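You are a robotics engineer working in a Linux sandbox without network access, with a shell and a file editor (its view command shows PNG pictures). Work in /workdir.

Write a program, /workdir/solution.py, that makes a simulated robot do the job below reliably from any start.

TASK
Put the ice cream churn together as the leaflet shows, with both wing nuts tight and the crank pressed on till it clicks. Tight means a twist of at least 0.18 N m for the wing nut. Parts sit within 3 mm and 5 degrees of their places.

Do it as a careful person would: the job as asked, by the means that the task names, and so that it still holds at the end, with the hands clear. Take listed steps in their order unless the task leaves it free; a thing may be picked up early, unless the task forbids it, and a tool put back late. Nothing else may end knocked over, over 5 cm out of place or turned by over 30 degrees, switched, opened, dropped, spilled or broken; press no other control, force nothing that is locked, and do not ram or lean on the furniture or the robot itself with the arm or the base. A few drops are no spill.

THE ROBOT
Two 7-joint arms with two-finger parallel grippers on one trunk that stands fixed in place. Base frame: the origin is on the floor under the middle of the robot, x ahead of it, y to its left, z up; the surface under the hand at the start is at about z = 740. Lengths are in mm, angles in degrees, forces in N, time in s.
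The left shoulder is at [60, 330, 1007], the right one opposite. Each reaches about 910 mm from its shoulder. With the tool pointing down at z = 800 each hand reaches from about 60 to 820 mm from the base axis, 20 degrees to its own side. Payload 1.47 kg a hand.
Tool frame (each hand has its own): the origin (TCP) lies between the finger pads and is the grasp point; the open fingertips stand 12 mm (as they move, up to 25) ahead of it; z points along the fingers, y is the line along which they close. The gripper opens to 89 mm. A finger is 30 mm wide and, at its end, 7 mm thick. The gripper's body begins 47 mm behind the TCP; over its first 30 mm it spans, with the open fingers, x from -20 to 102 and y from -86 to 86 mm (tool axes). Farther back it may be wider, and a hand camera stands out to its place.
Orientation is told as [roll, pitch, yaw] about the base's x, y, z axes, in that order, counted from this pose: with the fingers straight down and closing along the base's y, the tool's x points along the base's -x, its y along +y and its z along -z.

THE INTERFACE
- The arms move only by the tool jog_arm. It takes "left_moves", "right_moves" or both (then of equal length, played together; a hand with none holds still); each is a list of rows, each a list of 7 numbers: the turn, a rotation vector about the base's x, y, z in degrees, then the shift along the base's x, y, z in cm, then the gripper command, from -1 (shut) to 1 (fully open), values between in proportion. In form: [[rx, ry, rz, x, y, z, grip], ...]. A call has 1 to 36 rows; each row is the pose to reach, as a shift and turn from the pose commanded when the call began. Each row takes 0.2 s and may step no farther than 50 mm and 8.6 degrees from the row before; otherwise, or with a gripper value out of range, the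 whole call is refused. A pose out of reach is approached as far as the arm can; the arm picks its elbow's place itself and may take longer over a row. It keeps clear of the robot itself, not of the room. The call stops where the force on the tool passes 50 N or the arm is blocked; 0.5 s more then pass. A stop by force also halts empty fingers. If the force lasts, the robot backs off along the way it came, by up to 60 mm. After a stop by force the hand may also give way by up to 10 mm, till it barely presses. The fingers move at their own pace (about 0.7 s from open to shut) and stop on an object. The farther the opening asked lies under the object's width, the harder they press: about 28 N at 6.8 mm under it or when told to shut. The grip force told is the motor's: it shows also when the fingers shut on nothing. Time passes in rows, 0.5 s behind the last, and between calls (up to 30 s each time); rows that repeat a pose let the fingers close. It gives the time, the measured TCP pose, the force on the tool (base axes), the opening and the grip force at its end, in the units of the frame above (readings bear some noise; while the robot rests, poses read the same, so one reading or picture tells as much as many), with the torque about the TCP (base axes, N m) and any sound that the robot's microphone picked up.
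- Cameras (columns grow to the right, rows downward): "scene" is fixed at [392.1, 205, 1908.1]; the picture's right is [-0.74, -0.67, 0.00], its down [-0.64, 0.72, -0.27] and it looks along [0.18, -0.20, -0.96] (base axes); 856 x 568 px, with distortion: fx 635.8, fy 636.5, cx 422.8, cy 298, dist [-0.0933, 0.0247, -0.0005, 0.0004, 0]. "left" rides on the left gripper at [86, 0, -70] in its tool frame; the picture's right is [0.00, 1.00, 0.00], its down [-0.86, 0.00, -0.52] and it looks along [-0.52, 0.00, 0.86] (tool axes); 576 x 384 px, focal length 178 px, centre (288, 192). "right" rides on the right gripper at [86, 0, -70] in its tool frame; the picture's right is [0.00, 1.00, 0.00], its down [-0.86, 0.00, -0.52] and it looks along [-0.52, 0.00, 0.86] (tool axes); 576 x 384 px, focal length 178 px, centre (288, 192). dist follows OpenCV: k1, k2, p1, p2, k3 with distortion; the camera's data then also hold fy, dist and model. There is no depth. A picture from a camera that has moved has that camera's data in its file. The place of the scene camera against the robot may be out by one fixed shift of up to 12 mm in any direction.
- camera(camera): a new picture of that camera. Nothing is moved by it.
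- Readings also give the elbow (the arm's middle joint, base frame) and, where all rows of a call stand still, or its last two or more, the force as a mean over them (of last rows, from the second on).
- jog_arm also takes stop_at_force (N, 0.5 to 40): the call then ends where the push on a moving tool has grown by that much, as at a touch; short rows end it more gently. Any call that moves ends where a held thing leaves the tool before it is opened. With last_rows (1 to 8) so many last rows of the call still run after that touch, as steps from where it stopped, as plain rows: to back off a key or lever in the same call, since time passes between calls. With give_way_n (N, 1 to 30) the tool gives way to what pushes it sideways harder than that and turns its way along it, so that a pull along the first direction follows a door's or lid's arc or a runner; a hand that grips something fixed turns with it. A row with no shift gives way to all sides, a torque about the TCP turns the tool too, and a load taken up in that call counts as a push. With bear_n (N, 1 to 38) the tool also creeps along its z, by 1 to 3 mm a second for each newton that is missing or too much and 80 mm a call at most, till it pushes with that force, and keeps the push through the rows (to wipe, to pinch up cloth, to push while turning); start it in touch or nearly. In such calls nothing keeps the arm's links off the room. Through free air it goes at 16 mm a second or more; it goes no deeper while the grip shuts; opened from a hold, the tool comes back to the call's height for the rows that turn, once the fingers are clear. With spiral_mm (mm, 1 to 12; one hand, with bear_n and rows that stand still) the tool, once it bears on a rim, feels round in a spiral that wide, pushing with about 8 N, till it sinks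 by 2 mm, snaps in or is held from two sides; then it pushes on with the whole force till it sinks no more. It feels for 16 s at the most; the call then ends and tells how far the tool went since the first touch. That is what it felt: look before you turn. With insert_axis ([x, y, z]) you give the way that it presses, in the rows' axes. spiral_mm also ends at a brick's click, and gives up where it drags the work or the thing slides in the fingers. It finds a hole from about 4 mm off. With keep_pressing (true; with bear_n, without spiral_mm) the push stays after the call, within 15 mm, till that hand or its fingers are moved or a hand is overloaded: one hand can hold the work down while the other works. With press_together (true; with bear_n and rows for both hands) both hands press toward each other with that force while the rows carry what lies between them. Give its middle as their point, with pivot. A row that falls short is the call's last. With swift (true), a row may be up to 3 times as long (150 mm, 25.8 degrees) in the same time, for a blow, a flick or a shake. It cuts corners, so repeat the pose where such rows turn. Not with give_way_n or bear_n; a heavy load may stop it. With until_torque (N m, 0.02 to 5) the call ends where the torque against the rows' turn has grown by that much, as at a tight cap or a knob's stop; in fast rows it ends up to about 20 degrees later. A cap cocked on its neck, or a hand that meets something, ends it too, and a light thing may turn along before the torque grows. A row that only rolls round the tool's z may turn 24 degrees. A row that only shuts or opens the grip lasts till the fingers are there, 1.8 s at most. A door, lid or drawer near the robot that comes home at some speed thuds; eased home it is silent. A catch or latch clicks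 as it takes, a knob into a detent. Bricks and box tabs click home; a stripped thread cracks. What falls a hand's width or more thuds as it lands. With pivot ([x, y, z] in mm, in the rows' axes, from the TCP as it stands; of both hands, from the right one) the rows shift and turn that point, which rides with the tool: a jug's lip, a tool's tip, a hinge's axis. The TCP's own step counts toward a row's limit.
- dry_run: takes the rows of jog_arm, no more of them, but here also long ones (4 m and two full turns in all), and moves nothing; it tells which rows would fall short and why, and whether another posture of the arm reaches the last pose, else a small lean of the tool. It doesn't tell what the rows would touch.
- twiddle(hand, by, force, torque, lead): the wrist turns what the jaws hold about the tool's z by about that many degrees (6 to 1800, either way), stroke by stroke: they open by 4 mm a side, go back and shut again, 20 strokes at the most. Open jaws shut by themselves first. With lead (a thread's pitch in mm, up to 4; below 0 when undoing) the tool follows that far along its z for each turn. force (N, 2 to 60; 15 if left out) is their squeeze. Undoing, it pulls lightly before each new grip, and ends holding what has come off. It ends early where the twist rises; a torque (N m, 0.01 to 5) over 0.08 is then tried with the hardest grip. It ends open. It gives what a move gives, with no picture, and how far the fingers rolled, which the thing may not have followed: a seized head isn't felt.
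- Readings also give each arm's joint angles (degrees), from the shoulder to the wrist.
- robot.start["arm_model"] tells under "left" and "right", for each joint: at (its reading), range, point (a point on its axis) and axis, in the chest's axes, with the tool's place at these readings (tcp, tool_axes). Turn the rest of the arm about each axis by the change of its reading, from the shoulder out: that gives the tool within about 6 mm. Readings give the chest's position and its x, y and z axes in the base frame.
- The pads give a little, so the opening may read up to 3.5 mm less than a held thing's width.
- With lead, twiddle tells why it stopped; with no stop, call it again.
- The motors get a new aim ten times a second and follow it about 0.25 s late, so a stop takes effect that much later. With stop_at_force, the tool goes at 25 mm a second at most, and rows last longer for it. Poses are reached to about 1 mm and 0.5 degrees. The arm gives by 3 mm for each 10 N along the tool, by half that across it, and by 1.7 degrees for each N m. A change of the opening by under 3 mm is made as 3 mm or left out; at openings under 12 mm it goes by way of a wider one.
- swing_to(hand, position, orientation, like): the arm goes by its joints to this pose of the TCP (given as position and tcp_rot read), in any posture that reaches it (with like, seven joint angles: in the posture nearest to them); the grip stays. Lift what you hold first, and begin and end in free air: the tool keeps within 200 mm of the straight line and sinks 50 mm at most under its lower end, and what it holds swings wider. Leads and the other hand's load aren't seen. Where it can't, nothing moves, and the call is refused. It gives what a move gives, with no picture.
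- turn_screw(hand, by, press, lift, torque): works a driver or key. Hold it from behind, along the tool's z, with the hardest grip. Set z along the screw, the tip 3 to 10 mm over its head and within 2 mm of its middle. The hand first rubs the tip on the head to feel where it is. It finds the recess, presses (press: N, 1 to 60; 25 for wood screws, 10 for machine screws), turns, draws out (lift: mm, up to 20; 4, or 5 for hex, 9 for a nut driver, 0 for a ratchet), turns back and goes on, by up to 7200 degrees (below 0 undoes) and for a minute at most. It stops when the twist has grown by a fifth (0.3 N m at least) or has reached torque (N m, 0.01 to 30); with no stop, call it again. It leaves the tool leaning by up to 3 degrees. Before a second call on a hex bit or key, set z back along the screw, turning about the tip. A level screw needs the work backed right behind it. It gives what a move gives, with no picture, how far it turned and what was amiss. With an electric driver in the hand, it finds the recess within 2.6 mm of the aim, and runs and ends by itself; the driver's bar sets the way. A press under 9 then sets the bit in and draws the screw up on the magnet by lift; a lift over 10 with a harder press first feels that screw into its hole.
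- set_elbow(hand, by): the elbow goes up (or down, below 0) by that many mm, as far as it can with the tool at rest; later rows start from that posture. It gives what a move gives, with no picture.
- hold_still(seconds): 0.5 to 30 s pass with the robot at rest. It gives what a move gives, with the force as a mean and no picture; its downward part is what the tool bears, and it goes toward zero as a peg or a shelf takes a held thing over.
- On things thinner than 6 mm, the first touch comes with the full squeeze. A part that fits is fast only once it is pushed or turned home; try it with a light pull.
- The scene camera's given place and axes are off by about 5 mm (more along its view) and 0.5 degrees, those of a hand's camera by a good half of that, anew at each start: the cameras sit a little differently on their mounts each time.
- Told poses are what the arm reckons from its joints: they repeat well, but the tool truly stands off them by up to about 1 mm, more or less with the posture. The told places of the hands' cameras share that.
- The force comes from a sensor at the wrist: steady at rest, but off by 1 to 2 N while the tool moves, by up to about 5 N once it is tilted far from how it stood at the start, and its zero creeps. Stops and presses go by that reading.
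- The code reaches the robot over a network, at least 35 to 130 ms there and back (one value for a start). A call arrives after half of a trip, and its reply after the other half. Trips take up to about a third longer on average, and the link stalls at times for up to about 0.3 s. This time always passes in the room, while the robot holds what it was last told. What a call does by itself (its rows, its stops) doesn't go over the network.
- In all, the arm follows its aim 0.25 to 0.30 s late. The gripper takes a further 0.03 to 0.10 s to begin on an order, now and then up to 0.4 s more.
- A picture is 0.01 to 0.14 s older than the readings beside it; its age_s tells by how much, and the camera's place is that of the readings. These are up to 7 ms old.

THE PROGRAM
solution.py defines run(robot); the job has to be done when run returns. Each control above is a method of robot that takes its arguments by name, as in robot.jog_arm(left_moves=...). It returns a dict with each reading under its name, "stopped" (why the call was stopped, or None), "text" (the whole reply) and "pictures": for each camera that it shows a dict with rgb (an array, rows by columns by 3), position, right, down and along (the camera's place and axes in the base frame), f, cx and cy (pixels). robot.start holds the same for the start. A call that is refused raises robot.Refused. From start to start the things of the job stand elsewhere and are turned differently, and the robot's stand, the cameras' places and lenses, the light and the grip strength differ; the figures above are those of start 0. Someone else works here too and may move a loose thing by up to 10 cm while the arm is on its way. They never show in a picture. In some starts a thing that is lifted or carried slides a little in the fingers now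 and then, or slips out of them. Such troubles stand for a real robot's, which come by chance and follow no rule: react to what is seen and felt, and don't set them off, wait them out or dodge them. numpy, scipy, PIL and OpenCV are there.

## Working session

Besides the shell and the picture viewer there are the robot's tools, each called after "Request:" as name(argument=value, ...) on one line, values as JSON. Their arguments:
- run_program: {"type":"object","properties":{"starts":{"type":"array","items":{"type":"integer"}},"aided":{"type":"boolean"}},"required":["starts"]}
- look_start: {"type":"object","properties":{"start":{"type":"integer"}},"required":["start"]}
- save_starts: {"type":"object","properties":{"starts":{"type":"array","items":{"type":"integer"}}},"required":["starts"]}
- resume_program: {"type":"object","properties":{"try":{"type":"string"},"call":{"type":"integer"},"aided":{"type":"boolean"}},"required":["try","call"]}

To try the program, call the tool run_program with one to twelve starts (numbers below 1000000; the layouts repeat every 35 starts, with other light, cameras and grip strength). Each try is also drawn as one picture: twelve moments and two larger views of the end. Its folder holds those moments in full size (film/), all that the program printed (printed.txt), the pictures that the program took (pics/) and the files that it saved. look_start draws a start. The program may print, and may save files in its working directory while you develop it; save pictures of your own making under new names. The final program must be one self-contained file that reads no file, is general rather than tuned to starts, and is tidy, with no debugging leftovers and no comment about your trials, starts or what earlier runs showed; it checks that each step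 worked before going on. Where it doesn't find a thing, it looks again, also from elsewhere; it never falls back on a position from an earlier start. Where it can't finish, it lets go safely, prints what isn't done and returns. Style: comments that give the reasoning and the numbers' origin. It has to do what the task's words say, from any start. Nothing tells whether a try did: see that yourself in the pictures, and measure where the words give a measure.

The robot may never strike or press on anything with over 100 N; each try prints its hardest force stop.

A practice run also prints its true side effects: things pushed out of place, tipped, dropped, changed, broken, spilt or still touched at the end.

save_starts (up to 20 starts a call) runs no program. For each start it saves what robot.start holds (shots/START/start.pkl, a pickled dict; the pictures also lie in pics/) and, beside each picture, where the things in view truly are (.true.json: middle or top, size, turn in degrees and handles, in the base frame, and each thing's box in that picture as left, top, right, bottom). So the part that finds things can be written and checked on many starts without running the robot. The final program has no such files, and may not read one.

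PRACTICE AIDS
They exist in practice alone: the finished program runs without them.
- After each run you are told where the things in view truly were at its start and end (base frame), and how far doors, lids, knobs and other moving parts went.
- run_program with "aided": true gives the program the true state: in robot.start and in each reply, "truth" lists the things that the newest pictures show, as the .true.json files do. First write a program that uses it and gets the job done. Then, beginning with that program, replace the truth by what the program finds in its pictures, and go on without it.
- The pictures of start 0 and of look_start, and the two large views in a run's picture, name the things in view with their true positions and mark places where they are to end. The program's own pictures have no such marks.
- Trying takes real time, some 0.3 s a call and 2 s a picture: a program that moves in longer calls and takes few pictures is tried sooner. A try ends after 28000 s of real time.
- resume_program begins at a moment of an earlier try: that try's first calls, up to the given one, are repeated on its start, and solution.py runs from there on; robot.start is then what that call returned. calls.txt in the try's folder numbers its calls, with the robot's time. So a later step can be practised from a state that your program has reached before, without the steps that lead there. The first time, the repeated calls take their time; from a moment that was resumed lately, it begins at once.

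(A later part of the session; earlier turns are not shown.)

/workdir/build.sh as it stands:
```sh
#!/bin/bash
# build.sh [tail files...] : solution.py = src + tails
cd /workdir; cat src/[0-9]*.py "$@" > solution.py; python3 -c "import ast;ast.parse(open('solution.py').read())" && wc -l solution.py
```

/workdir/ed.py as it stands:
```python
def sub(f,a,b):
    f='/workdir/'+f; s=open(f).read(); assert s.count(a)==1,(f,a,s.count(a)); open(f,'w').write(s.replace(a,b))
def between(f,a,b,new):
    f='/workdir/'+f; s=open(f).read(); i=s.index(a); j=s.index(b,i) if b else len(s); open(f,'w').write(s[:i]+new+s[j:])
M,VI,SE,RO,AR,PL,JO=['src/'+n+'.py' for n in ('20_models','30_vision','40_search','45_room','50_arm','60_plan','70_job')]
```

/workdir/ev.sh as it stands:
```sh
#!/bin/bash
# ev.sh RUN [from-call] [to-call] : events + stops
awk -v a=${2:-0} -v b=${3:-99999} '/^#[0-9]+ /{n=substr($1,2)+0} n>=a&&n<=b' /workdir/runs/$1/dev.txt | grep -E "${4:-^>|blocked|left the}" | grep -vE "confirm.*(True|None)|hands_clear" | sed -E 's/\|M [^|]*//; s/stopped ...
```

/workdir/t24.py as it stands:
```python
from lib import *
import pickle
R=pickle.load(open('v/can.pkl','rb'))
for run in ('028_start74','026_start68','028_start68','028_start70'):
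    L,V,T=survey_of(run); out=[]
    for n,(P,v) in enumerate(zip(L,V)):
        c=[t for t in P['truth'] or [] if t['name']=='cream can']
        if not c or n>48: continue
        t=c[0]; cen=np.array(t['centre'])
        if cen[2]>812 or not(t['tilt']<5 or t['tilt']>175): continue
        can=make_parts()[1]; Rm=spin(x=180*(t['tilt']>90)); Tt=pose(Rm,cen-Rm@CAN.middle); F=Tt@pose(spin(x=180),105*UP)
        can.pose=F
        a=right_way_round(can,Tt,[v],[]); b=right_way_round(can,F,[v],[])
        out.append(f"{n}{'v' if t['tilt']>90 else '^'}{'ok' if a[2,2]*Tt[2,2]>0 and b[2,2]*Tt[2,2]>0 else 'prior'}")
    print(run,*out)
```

```bash
cd /workdir && PYTHONPATH=. python3 -c "
from ed import *
sub(M,'(0, 43.7, 0)','(0, 47.7, 0)')" && ./build.sh devtail.py x_job.py && rm -rf v/src_ctx8a && cp -r src v/src_ctx8a
OMP_NUM_THREADS=1 timeout 100 python3 t24.py | cut -c1-200
```

```text
2204 solution.py
028_start74 0^prior 1^ok 2^ok 3^prior 4^ok 5^ok 6^ok 7^ok 8^ok 23^ok
026_start68 0^prior 1^ok 2^ok 3^prior 4^ok 5^ok 6^ok 7^ok 8^ok 9^ok 10^ok 11^ok 12^ok 13^ok 19vok 20vok 21vok 22vok 23vok 24vok 25vok 42vok 43vprior 44vprior 45vprior 46vprior 47vok 48vok
028_start68 0^prior 1^ok 2^ok 3^prior 4^ok 5^ok 6^ok 7^ok 8^ok 11^ok 12^prior 13^prior 14^prior 15^ok 16^ok 17^prior 18^ok 19^prior 20^prior 21^prior 22^prior 23^prior 24^ok 25^prior 26^ok 27^ok 28^ok
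028_start70 0^prior 1^ok 2^ok 3^prior 4^prior 5^prior 6^ok 7^ok 8^ok 9^ok 10^ok 11^ok 12^ok 13^ok 16^ok 17^prior 18^ok 19^prior 20^ok 21^ok 22^ok 23^prior 24^prior 25^prior 26^ok 27^ok 28^prior 29^pri
```

Request:
run_program(starts=[120,139,200,201,202,203,204,205,206,207,208,210], aided=true)

```text
start 120: the program ran to its end; ended at 1067 s after 605 calls; force stops 0; side effects: none; picture: runs/030_start120/film.png
truly, at the start (base frame, mm): cream can middle [679.0, 406.0, 792.0], turned 171.0 degrees; dasher middle [624.0, 314.0, 809.0], turned -10.0 degrees; can lid middle [567.0, -167.0, 752.0], turned 125.0 degrees; gear bridge middle [733.0, -207.0, 761.0], turned 99.0 degrees; wing nut middle [530.0, 21.0, 747.0], turned 100.0 degrees; wing nut middle [538.0, -348.0, 747.0], turned -54.0 degrees; crank middle [792.0, 74.0, 752.0], turned 83.0 degrees
truly, at the end (base frame, mm): cream can middle [623.0, 50.0, 804.0], turned 123.0 degrees; can lid middle [623.0, 50.0, 861.0], turned 123.0 degrees; gear bridge middle [623.0, 50.0, 898.0], turned 94.0 degrees; wing nut middle [616.0, 147.0, 896.0], turned 93.0 degrees; wing nut middle [629.0, -47.0, 896.0], turned -53.0 degrees; crank middle [626.0, 19.0, 929.0], turned -85.0 degrees
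right wing nut: it slipped out of the fingers
right wing nut: it slipped out of the fingers
The churn is put together.

start 139: the program ran to its end; ended at 1103 s after 667 calls; force stops 0; side effects: none; picture: runs/030_start139/film.png
truly, at the start (base frame, mm): cream can middle [510.0, 64.0, 792.0], turned -88.0 degrees; dasher middle [834.0, 467.0, 809.0], turned 110.0 degrees; can lid middle [547.0, 278.0, 752.0], turned 98.0 degrees; gear bridge middle [791.0, -150.0, 761.0], turned -85.0 degrees; wing nut middle [690.0, -53.0, 747.0], turned 157.0 degrees; wing nut middle [551.0, -214.0, 747.0], turned 76.0 degrees; crank middle [615.0, -97.0, 752.0], turned 89.0 degrees; ice cream pail middle [705.0, 100.0, 816.0], turned -90.0 degrees
truly, at the end (base frame, mm): cream can middle [667.0, 108.0, 804.0], turned -129.0 degrees; can lid middle [667.0, 108.0, 861.0], turned 97.0 degrees; gear bridge middle [666.0, 108.0, 898.0], turned -92.0 degrees; wing nut middle [669.0, 205.0, 896.0], turned -8.0 degrees; wing nut middle [663.0, 11.0, 896.0], turned 96.0 degrees; crank middle [666.0, 77.0, 929.0], turned -91.0 degrees
can: it has been moved
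bridge: it slipped out of the fingers
left wing nut: it slipped out of the fingers
crank: it slipped out of the fingers
crank: the arm fell short
The churn is put together.

start 200: the program ran to its end; ended at 1028 s after 594 calls; force stops 0; side effects: none; picture: runs/030_start200/film.png
truly, at the start (base frame, mm): cream can middle [453.0, 247.0, 792.0], turned -88.0 degrees; dasher middle [693.0, 409.0, 809.0], turned -117.0 degrees; can lid middle [399.0, 40.0, 752.0], turned 76.0 degrees; gear bridge middle [644.0, -155.0, 761.0], turned -85.0 degrees; wing nut middle [530.0, -63.0, 747.0], turned 145.0 degrees; wing nut middle [720.0, -60.0, 747.0], turned -166.0 degrees; crank middle [541.0, -223.0, 752.0], turned 138.0 degrees; ice cream pail middle [605.0, 100.0, 816.0], turned -90.0 degrees
truly, at the end (base frame, mm): cream can middle [606.0, 98.0, 804.0], turned -108.0 degrees; can lid middle [606.0, 97.0, 861.0], turned 66.0 degrees; gear bridge middle [606.0, 98.0, 898.0], turned -90.0 degrees; wing nut middle [605.0, 2.0, 896.0], turned 87.0 degrees; wing nut middle [606.0, 196.0, 896.0], turned 68.0 degrees; crank middle [607.0, 67.0, 929.0], turned -89.0 degrees; toffee tin middle [665.0, -460.0, 790.0], turned -118.0 degrees
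can: it has been moved
dasher: it slipped out of the fingers
dasher: it slipped out of the fingers
The churn is put together.

start 201: the program ran to its end; ended at 811 s after 426 calls; force stops 0; side effects: none; picture: runs/030_start201/film.png
truly, at the start (base frame, mm): cream can middle [682.0, 217.0, 792.0], turned 168.0 degrees; dasher middle [487.0, 82.0, 809.0], turned 8.0 degrees; can lid middle [548.0, 232.0, 752.0], turned -144.0 degrees; gear bridge middle [759.0, -308.0, 761.0], turned -108.0 degrees; wing nut middle [579.0, -235.0, 747.0], turned 11.0 degrees; wing nut middle [397.0, -197.0, 747.0], turned 128.0 degrees; crank middle [433.0, -60.0, 752.0], turned -48.0 degrees; ice cream pail middle [655.0, 0.0, 816.0], turned -90.0 degrees
truly, at the end (base frame, mm): cream can middle [657.0, 0.0, 804.0], turned 137.0 degrees; can lid middle [658.0, -1.0, 861.0], turned -177.0 degrees; gear bridge middle [658.0, 1.0, 898.0], turned -90.0 degrees; wing nut middle [656.0, -97.0, 896.0], turned 69.0 degrees; wing nut middle [657.0, 97.0, 896.0], turned 68.0 degrees; crank middle [657.0, -30.0, 929.0], turned -90.0 degrees
The churn is put together.

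start 202: the program ran to its end; ended at 1204 s after 693 calls; force stops 0; side effects: none; picture: runs/030_start202/film.png
truly, at the start (base frame, mm): cream can middle [575.0, 233.0, 792.0], turned -75.0 degrees; dasher middle [510.0, 348.0, 809.0], turned -130.0 degrees; can lid middle [436.0, -8.0, 752.0], turned 132.0 degrees; gear bridge middle [593.0, -312.0, 761.0], turned 165.0 degrees; wing nut middle [635.0, -223.0, 747.0], turned -34.0 degrees; wing nut middle [804.0, -225.0, 747.0], turned -66.0 degrees; crank middle [679.0, -141.0, 752.0], turned 167.0 degrees; ice cream pail middle [655.0, 50.0, 816.0], turned -90.0 degrees
truly, at the end (base frame, mm): cream can middle [658.0, 51.0, 804.0], turned -75.0 degrees; can lid middle [657.0, 51.0, 861.0], turned 161.0 degrees; gear bridge middle [658.0, 50.0, 898.0], turned 90.0 degrees; wing nut middle [657.0, 147.0, 896.0], turned 50.0 degrees; wing nut middle [657.0, -47.0, 896.0], turned 150.0 degrees; crank middle [659.0, 20.0, 929.0], turned -89.0 degrees
can: it slipped out of the fingers
can: it slipped out of the fingers
lid: it slipped out of the fingers
right wing nut: it does not go in
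right wing nut: it slipped out of the fingers
The churn is put together.

start 203: the program ran to its end; ended at 874 s after 472 calls; force stops 0; side effects: none; picture: runs/030_start203/film.png
truly, at the start (base frame, mm): cream can middle [440.0, -48.0, 792.0], turned -105.0 degrees; dasher middle [393.0, 299.0, 809.0], turned 130.0 degrees; can lid middle [367.0, 124.0, 752.0], turned -142.0 degrees; gear bridge middle [550.0, -349.0, 761.0], turned 168.0 degrees; wing nut middle [477.0, 181.0, 747.0], turned -31.0 degrees; wing nut middle [500.0, -143.0, 747.0], turned -32.0 degrees; crank middle [611.0, -125.0, 752.0], turned -77.0 degrees; ice cream pail middle [605.0, 50.0, 816.0], turned -90.0 degrees
truly, at the end (base frame, mm): cream can middle [609.0, 51.0, 804.0], turned -91.0 degrees; can lid middle [609.0, 51.0, 861.0], turned -159.0 degrees; gear bridge middle [608.0, 52.0, 898.0], turned 90.0 degrees; wing nut middle [607.0, 148.0, 896.0], turned -37.0 degrees; wing nut middle [608.0, -46.0, 896.0], turned 71.0 degrees; crank middle [609.0, 21.0, 929.0], turned -89.0 degrees; toffee tin middle [665.0, -510.0, 790.0], turned -118.0 degrees
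left wing nut: there is no free way
left wing nut: it slipped out of the fingers
The churn is put together.

start 204: the program ran to its end; ended at 643 s after 343 calls; force stops 0; side effects: none; picture: runs/030_start204/film.png
truly, at the start (base frame, mm): cream can middle [676.0, 77.0, 792.0], turned 27.0 degrees; dasher middle [676.0, 196.0, 809.0], turned -77.0 degrees; can lid middle [475.0, 169.0, 752.0], turned -5.0 degrees; gear bridge middle [726.0, -397.0, 761.0], turned 96.0 degrees; wing nut middle [734.0, -177.0, 747.0], turned -131.0 degrees; wing nut middle [500.0, -259.0, 747.0], turned 133.0 degrees; crank middle [419.0, -151.0, 752.0], turned 147.0 degrees; wafer tin middle [665.0, 460.0, 800.0], turned -62.0 degrees; ice cream pail middle [605.0, -100.0, 816.0], turned -90.0 degrees
truly, at the end (base frame, mm): cream can middle [606.0, -101.0, 804.0], turned -3.0 degrees; can lid middle [606.0, -101.0, 861.0], turned -11.0 degrees; gear bridge middle [606.0, -102.0, 898.0], turned 90.0 degrees; wing nut middle [809.0, -155.0, 751.0], turned -54.0 degrees; wing nut middle [606.0, -199.0, 896.0], turned 84.0 degrees; crank middle [419.0, -151.0, 752.0], turned 147.0 degrees; wafer tin middle [665.0, 460.0, 800.0], turned -62.0 degrees
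left wing nut: it slipped out of the fingers
left wing nut: there is no way to reach it
left wing nut: there is no way to reach it
left wing nut: there is no way to reach it
left wing nut: there is no way to reach it
Not done: the left wing nut is not on; the crank is not on

start 205: the program ran to its end; ended at 858 s after 452 calls; force stops 0; side effects: none; picture: runs/030_start205/film.png
truly, at the start (base frame, mm): cream can middle [667.0, 139.0, 792.0], turned -112.0 degrees; dasher middle [608.0, 313.0, 809.0], turned 122.0 degrees; can lid middle [457.0, 52.0, 752.0], turned -174.0 degrees; gear bridge middle [669.0, -350.0, 761.0], turned 150.0 degrees; wing nut middle [504.0, -340.0, 747.0], turned 137.0 degrees; wing nut middle [513.0, -49.0, 747.0], turned -138.0 degrees; crank middle [493.0, -175.0, 752.0], turned 166.0 degrees; ice cream pail middle [655.0, -50.0, 816.0], turned -90.0 degrees
truly, at the end (base frame, mm): cream can middle [657.0, -50.0, 804.0], turned -109.0 degrees; can lid middle [657.0, -49.0, 861.0], turned -169.0 degrees; gear bridge middle [656.0, -49.0, 898.0], turned 90.0 degrees; wing nut middle [655.0, -147.0, 896.0], turned 104.0 degrees; wing nut middle [656.0, 47.0, 896.0], turned 69.0 degrees; crank middle [657.0, -80.0, 929.0], turned -89.0 degrees
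bridge: it has been moved
The churn is put together.

start 206: the program ran to its end; ended at 1157 s after 701 calls; force stops 0; side effects: none; picture: runs/030_start206/film.png
truly, at the start (base frame, mm): cream can middle [564.0, 420.0, 792.0], turned -134.0 degrees; dasher middle [387.0, 127.0, 809.0], turned 163.0 degrees; can lid middle [704.0, 424.0, 752.0], turned 150.0 degrees; gear bridge middle [700.0, -171.0, 761.0], turned -79.0 degrees; wing nut middle [374.0, -119.0, 747.0], turned -146.0 degrees; wing nut middle [600.0, -48.0, 747.0], turned 159.0 degrees; crank middle [546.0, -145.0, 752.0], turned -59.0 degrees; ice cream pail middle [605.0, 100.0, 816.0], turned -90.0 degrees
truly, at the end (base frame, mm): cream can middle [601.0, 100.0, 804.0], turned -177.0 degrees; can lid middle [601.0, 99.0, 861.0], turned 120.0 degrees; gear bridge middle [601.0, 100.0, 898.0], turned -90.0 degrees; wing nut middle [600.0, 2.0, 896.0], turned 133.0 degrees; wing nut middle [601.0, 196.0, 896.0], turned 91.0 degrees; crank middle [600.0, 69.0, 929.0], turned -92.0 degrees; toffee tin middle [665.0, -460.0, 790.0], turned -118.0 degrees
lid: it slipped out of the fingers
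bridge: it slipped out of the fingers
right wing nut: there is no free way
left wing nut: it slipped out of the fingers
left wing nut: the fingers did not close on it
The churn is put together.

start 207: the program ran to its end; ended at 920 s after 503 calls; force stops 0; side effects: none; picture: runs/030_start207/film.png
truly, at the start (base frame, mm): cream can middle [596.0, 299.0, 792.0], turned -166.0 degrees; dasher middle [728.0, 426.0, 809.0], turned -47.0 degrees; can lid middle [413.0, -20.0, 752.0], turned 104.0 degrees; gear bridge middle [646.0, -310.0, 761.0], turned -180.0 degrees; wing nut middle [568.0, 203.0, 747.0], turned 24.0 degrees; wing nut middle [544.0, -166.0, 747.0], turned 88.0 degrees; crank middle [649.0, -109.0, 752.0], turned 145.0 degrees; ice cream pail middle [605.0, 50.0, 816.0], turned -90.0 degrees
truly, at the end (base frame, mm): cream can middle [607.0, 50.0, 804.0], turned 148.0 degrees; can lid middle [607.0, 51.0, 861.0], turned 90.0 degrees; gear bridge middle [607.0, 51.0, 898.0], turned 90.0 degrees; wing nut middle [606.0, 147.0, 896.0], turned 90.0 degrees; wing nut middle [606.0, -47.0, 896.0], turned 69.0 degrees; crank middle [607.0, 20.0, 929.0], turned -89.0 degrees; toffee tin middle [665.0, -510.0, 790.0], turned -118.0 degrees
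The churn is put together.

start 208: the program ran to its end; ended at 988 s after 542 calls; force stops 0; side effects: none; picture: runs/030_start208/film.png
truly, at the start (base frame, mm): cream can middle [673.0, 105.0, 792.0], turned -30.0 degrees; dasher middle [668.0, 291.0, 809.0], turned 25.0 degrees; can lid middle [430.0, 49.0, 752.0], turned 6.0 degrees; gear bridge middle [609.0, -352.0, 761.0], turned 90.0 degrees; wing nut middle [474.0, -188.0, 747.0], turned 118.0 degrees; wing nut middle [772.0, -264.0, 747.0], turned 11.0 degrees; crank middle [431.0, -334.0, 752.0], turned -22.0 degrees; wafer tin middle [665.0, 460.0, 800.0], turned -62.0 degrees; ice cream pail middle [605.0, -100.0, 816.0], turned -90.0 degrees
truly, at the end (base frame, mm): cream can middle [607.0, -100.0, 804.0], turned -27.0 degrees; can lid middle [606.0, -99.0, 861.0], turned 3.0 degrees; gear bridge middle [606.0, -99.0, 898.0], turned 89.0 degrees; wing nut middle [607.0, -3.0, 896.0], turned 26.0 degrees; wing nut middle [605.0, -197.0, 896.0], turned 54.0 degrees; crank middle [606.0, -130.0, 929.0], turned -90.0 degrees; wafer tin middle [665.0, 460.0, 800.0], turned -62.0 degrees
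can: it has been moved
The churn is put together.

start 210: the program ran to its end; ended at 1206 s after 698 calls; force stops 0; side effects: none; picture: runs/030_start210/film.png
truly, at the start (base frame, mm): cream can middle [754.0, 233.0, 792.0], turned -37.0 degrees; dasher middle [591.0, 313.0, 809.0], turned 73.0 degrees; can lid middle [579.0, 209.0, 752.0], turned 76.0 degrees; gear bridge middle [478.0, -17.0, 761.0], turned 69.0 degrees; wing nut middle [680.0, -325.0, 747.0], turned -80.0 degrees; wing nut middle [826.0, -260.0, 747.0], turned 85.0 degrees; crank middle [689.0, -212.0, 752.0], turned 106.0 degrees
truly, at the end (base frame, mm): cream can middle [656.0, 0.0, 804.0], turned -111.0 degrees; can lid middle [655.0, -1.0, 861.0], turned 91.0 degrees; gear bridge middle [656.0, -1.0, 898.0], turned 92.0 degrees; wing nut middle [658.0, -98.0, 896.0], turned 131.0 degrees; wing nut middle [652.0, 96.0, 896.0], turned 27.0 degrees; crank middle [657.0, -32.0, 929.0], turned -87.0 degrees
right wing nut: it does not go in
right wing nut: it slipped out of the fingers
left wing nut: it slipped out of the fingers
crank: it has been moved
crank: it slipped out of the fingers
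crank: it slipped out of the fingers
The churn is put together.
```

```bash
cd /workdir; W=150 ./ev.sh 030_start204 280 9999 '^>' | head -24; for r in 202 210; do echo == $r; W=150 ./ev.sh 030_start$r 100 9999 '^>' | grep -B15 -E "not go in" | cut -c1-125; done
```

```text
> find Lnut False max0.70 last0.22 w(12,)  [3s]
> plan Lnut L11 r lean90@457,125 c5.5 az-41 t-5 r0>az135 t-5 px3 d5.4 w34 [7s]
> hover True roll-0 (741.9 -185.8 747.0) yaw-132 lean90.0 
>!! Lnut: it slipped out of the fingers
> advance ===== Lnut #297
> look_for ===== Lnut #297
> find_off_table Lnut False n9  
> find Lnut True max0.50 last0.35 w(250,) (807.5 -156.1 740.0) yaw123 lean0.0 err -1.5 -1.1 0.1 t0 y-54 [3s]
> find Lnut False max0.54 last0.31 w(12,)  [3s]
> plan Lnut L11 NONE 
> make_way False [4s]
> plan Lnut L40 NONE 
> make_way False [3s]
>!! Lnut: there is no way to reach it
> advance ===== Lnut #313
> find Lnut False max0.56 last0.34 w(12,)  [3s]
> plan Lnut L11 NONE 
> make_way False [4s]
> plan Lnut L40 NONE 
> make_way False [4s]
>!! Lnut: there is no way to reach it
> advance ===== Lnut #323
> find Lnut False max0.58 last0.34 w(12,)  [3s]
> plan Lnut L11 NONE 
== 202
> hover False roll-0 (814.1 -220.5 747.0) yaw-66 lean90.0 
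> plan Rnut L11 r M c5.5 az24 t60 r0>az-75 t-30 px-10 d4.0 w34 
> hover True roll-0 (814.1 -219.7 747.0) yaw-65 lean90.0 
> check_hold Rnut pinch moved -1.6 -0.1 0.2 turn -0.0 2.9 0.1 agree 0.80 err -0.7 1.2 0.3 t1 y-165 
> check_hold Rnut pinch moved -0.3 -0.1 -0.4 turn 0.0 1.9 0.0 agree 0.79 err -0.7 1.6 0.2 t3 y-165 
> check_hold Rnut pinch moved 0.4 0.0 -0.1 turn -0.1 -0.9 0.2 agree 0.80 err 0.4 -0.0 -0.3 t9 y-165 
> check_hold Rnut pinch moved -0.9 0.0 1.0 turn 0.1 -0.3 -0.1 agree 0.80 err 0.0 1.3 0.2 t6 y-165 
> check_hold Rnut pinch moved 0.3 -0.1 -0.6 turn 0.2 0.4 -0.2 agree 0.79 err -0.2 0.6 -0.4 t5 y-166 
> check_hold Rnut pinch moved -0.9 0.0 0.6 turn -0.0 3.4 0.1 agree 0.83 err 0.1 1.4 -0.6 t0 y-165 
> check_hold Rnut pinch moved -1.0 -0.0 -0.2 turn 0.1 3.6 -0.1 agree 0.84 err -0.4 1.0 -0.5 t9 y-165 
> check_hold Rnut pinch moved -0.5 -0.0 -0.3 turn -0.0 2.2 0.1 agree 0.84 err 0.3 0.9 -1.0 t12 y-165 
> check_hold Rnut pinch moved -1.1 0.1 -0.8 turn -0.1 3.0 0.1 agree 0.87 err -0.4 2.0 -0.2 t9 y-165 
> check_hold Rnut pinch moved -0.1 0.0 -0.9 turn 0.0 2.8 0.1 agree 0.91 err -0.1 1.7 -0.5 t12 y-165 
> check_hold Rnut pinch moved 0.2 -0.0 -1.2 turn 0.1 3.0 0.1 agree 0.85 err -0.4 0.4 -0.2 t15 y-165 
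> check_hold Rnut pinch moved -0.8 0.2 -0.3 turn -0.2 -0.2 0.1 agree 0.81 err 0.4 -0.2 -0.5 t76 y-65 
>!! Rnut: it does not go in
== 210
> find Rnut False max0.69 last0.26 w(12,)  [3s]
> plan Rnut L11 r M c5.2 az13 t60 r0>az-75 t-30 px-10 d4.3 w34 
> hover True roll-0 (690.3 -323.4 747.0) yaw-81 lean90.0 
> check_hold Rnut pinch moved -1.7 -0.2 2.6 turn 0.2 0.3 -0.2 agree 0.68 err -1.1 2.8 -1.1 t1 y-165 
> check_hold Rnut pinch moved -0.7 -0.1 0.8 turn 0.1 -0.0 0.2 agree 0.62 err -0.5 4.2 -1.4 t1 y-165 
> check_hold Rnut pinch moved -0.6 0.0 0.2 turn 0.1 0.9 -0.2 agree 0.62 err -0.5 4.4 -1.6 t1 y-165 
> check_hold Rnut pinch moved -0.2 -0.0 -0.0 turn 0.1 0.7 -0.1 agree 0.67 err -0.9 4.7 -1.0 t1 y-165 
> check_hold Rnut pinch moved -0.6 -0.0 0.0 turn 0.1 0.9 -0.2 agree 0.68 err -0.9 4.8 -1.8 t2 y-165 
> check_hold Rnut pinch moved 0.2 0.0 -0.1 turn -0.0 0.0 -0.1 agree 0.67 err -1.0 4.7 -1.1 t3 y-165 
> check_hold Rnut pinch moved 0.0 -0.0 -0.1 turn -0.0 0.1 0.1 agree 0.68 err -0.4 4.3 -1.6 t3 y-165 
> check_hold Rnut pinch moved -0.0 0.0 0.2 turn -0.0 -0.5 -0.2 agree 0.71 err -1.2 4.6 -1.7 t3 y-165 
> check_hold Rnut pinch moved -0.6 0.0 0.2 turn -0.1 0.7 -0.0 agree 0.69 err -1.5 5.3 -1.9 t2 y-165 
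> check_hold Rnut pinch moved -1.0 -0.1 0.2 turn -0.0 2.7 0.4 agree 0.68 err -1.4 6.1 -2.0 t3 y-165 
> check_hold Rnut pinch moved -0.2 0.0 -0.8 turn 0.1 2.0 -0.2 agree 0.75 err -1.0 5.0 -1.4 t6 y-165 
> check_hold Rnut pinch moved 0.6 0.1 -0.4 turn -0.1 -0.9 -0.1 agree 0.69 err 1.0 0.3 -4.6 t82 y-81 
>!! Rnut: it does not go in
```

View /workdir/runs/030_start204/film.png

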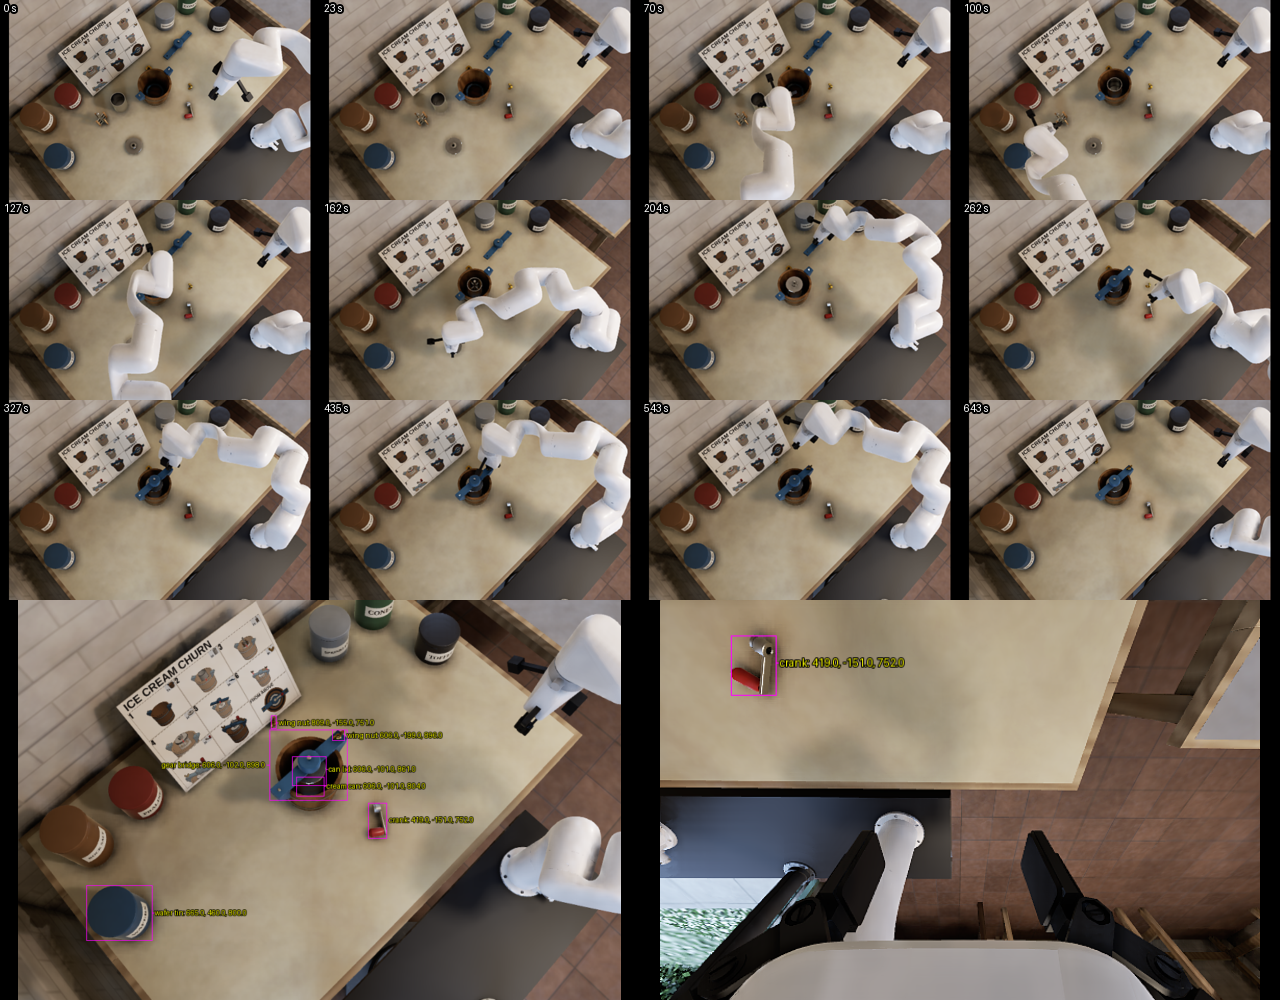

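```bash
cd /workdir && cat t20.py t16.py; sed -n 1,40p t13.py
```

```text
# planner on given poses: layout, part index, rest index, x, y, yaw
from t16 import *
def case(a):
    cv2.setNumThreads(1); s,k,ri,x,y,yaw=a
    room,arms=synth(s); p=room.parts[k]
    for q in room.parts[:k]: room.join(q,room.pail.pose@q.seat)
    room.bare|=distance_to(ndimage.binary_fill_holes(room.tops()>0))<=6
    room.place(p,p.resting(spin(z=yaw)@p.rests[ri],np.array([x,y]))); t0=time.time()
    job=Job(R); job.room=room; job.arms=arms; job.park=lambda a:None; ev=[]
    for m in arms: m.aim=m.home; m.wound=0
    def slide(sh): ev.append('slide%s'%sh[:2].round()); room.place(room.pail,shifted(room.pail.pose,sh)); job.drawn+=sh
    def carry(q,choose,lim):
        m=job.plan(q,choose,lim)
        if not m: return False
        ev.append(('' if q is p else q.name+':')+desc(m)); q.pose=m.target
        if m.mounts: room.join(q,m.target)
        return True
    job.slide_pail=slide; job.carry=carry; job.locate=lambda p:None
    try:
        for _ in range(6):
            if not p.mounted: job.advance(p)
    except Setback as e: ev.append('FAIL')
    return f"{a} {p.name[:6]} {time.time()-t0:.0f}s {'ok' if p.mounted else 'BAD'} "+' ; '.join(ev)
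if __name__=='__main__':
    for r in Pool(2).imap_unordered(case,[tuple(map(int,a.split(','))) for a in sys.argv[1:]]): print(r,flush=True)
# Monte-Carlo: planner on fallen / displaced parts
from t10 import *
Arm.reaches=lambda s,p:len(p)
def one(seed):
    cv2.setNumThreads(1); rg=np.random.default_rng(seed)
    while True:
        s=int(rg.integers(35)); room,arms=synth(s)
        if room is not None and all(p.pose is not None for p in room.parts): break
    k=KS[seed%len(KS)]; p=room.parts[k]
    for q in room.parts[:k]: room.join(q,room.pail.pose@q.seat)
    room.bare|=distance_to(ndimage.binary_fill_holes(room.tops()>0))<=6
    sur=distance_to(room.surroundings()); c0=p.middle[:2]; pc=room.pail.pose[:2,3]
    while True:
        c=c0+rg.normal(0,55,2) if rg.random()<.5 else pc+rg.uniform(80,200)*heading(rg.uniform(0,360))[:2]
        ri=int(rg.integers(len(p.rests))) if rg.random()<.5 else {0:1,1:1,2:0,3:0,4:3,5:3,6:0}[k]
        T=p.resting(spin(z=rg.uniform(0,360))@p.rests[ri],c); sk=apply(T,p.shape.skin[::5])
        if sur[cell_of(sk)].min()>0 and all(S.depth(apply(inverse(P),sk)).max()<0 for S,P in room.known(p)): break
    room.place(p,T); t0=time.time()
    job=Job(R); job.room=room; job.arms=arms; job.park=lambda a:None; ev=[]
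    for a in arms: a.aim=a.home; a.wound=0
    def slide(sh): ev.append('slide%s'%sh[:2].round()); room.place(room.pail,shifted(room.pail.pose,sh)); job.drawn+=sh
    def carry(q,choose,lim):
        m=job.plan(q,choose,lim)
        if not m: return False
        ev.append(('' if q is p else q.name+':')+desc(m)); q.pose=m.target
        if m.mounts: room.join(q,m.target)
        return True
    job.slide_pail=slide; job.carry=carry; job.locate=lambda p:None
    try:
        for _ in range(6):
            if not p.mounted: job.advance(p)
    except Setback as e: ev.append('FAIL')
    return f"{seed} L{s} {p.name[:6]} r{ri} {c.round()} rel{(c-pc).round()} top{azimuth(T[:3,2]):.0f} {time.time()-t0:.0f}s {'ok' if p.mounted else 'BAD'} "+' ; '.join(ev)
KS=[0,1,2,3,4,5,6]
if __name__=='__main__':
    seeds=range(int(sys.argv[2]),int(sys.argv[3])) if sys.argv[1]=='r' else map(int,sys.argv[1:])
    for r in Pool(2).imap_unordered(one,seeds): print(r,flush=True)
# planner + router on all layouts (no dry run)
from t10 import *
Arm.reaches=lambda s,p:len(p)
def one(s):
    cv2.setNumThreads(1)
    room,arms=synth(s); out=[]; tot=time.time(); tr=[]
    if room is None: return f'{s} no pail'
    job=Job(R); job.room=room; job.arms=arms; job.park=lambda a:None
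    for a in arms: a.aim=a.home; a.wound=0
    for p in room.parts:
        if p.pose is None: out.append('?'+p.name[:5]); continue
        seq=[]; n0=sum(len(a.failed) for a in arms); t0=time.time()
        for k in range(4):
            m=job.plan(p,Planner.next_move,EASY); seq.append(m)
            if not m and k<2:
                room.place(room.pail,shifted(room.pail.pose,(-40,0,0))); continue
            if not m: break
            p.pose=m.target
            if m.mounts: break
        n=sum(len(a.failed) for a in arms)-n0; tr.append(round(time.time()-t0))
        if n or None in seq or max(m.cost for m in seq)>LIM or len(seq)>(3 if p.name=='crank' else 2 if p.shape is NUT else 1): out.append(f'{p.name[:5]} f{n}: '+' ; '.join(map(desc,seq)))
        room.join(p,room.pail.pose@p.seat)
    return f'{s} {room.pail.pose[:2,3].round()} {tr} '+'\n      '.join(out)
if __name__=='__main__':
    for r in Pool(2).imap(one,[int(a) for a in sys.argv[1:]] or range(35)): print(r,flush=True)
```

```bash
cd /workdir; ls; wc -l src/*; cat build.sh
```

```text
__pycache__
ad.sh
ba.py
build.sh
dev.py
devtail.py
ed.py
ev.sh
exp_four.py
geo.py
layouts.txt
lib.py
lm.py
mont.py
pails.py
pics
runs
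sh.sh
shots
solution.py
src
start0
t1.py
t10.py
t11.py
t12.py
t13.py
t14.py
t15.py
t16.py
t17.py
t18.py
t19.py
t2.py
t20.py
t21.py
t22.py
t23.py
t24.py
t25.py
t26.py
t27.py
t28.py
t3.py
t4.py
t5.py
t6.py
t7.py
t8.py
t9.py
t_over.py
v
x_drop.py
x_dry.py
x_job.py
x_survey.py
   196 src/10_geometry.py
   167 src/20_models.py
   245 src/30_vision.py
   203 src/40_search.py
   243 src/45_room.py
   187 src/50_arm.py
    96 src/55_route.py
   202 src/60_plan.py
   585 src/70_job.py
  2124 total
#!/bin/bash
# build.sh [tail files...] : solution.py = src + tails
cd /workdir; cat src/[0-9]*.py "$@" > solution.py; python3 -c "import ast;ast.parse(open('solution.py').read())" && wc -l solution.py
```

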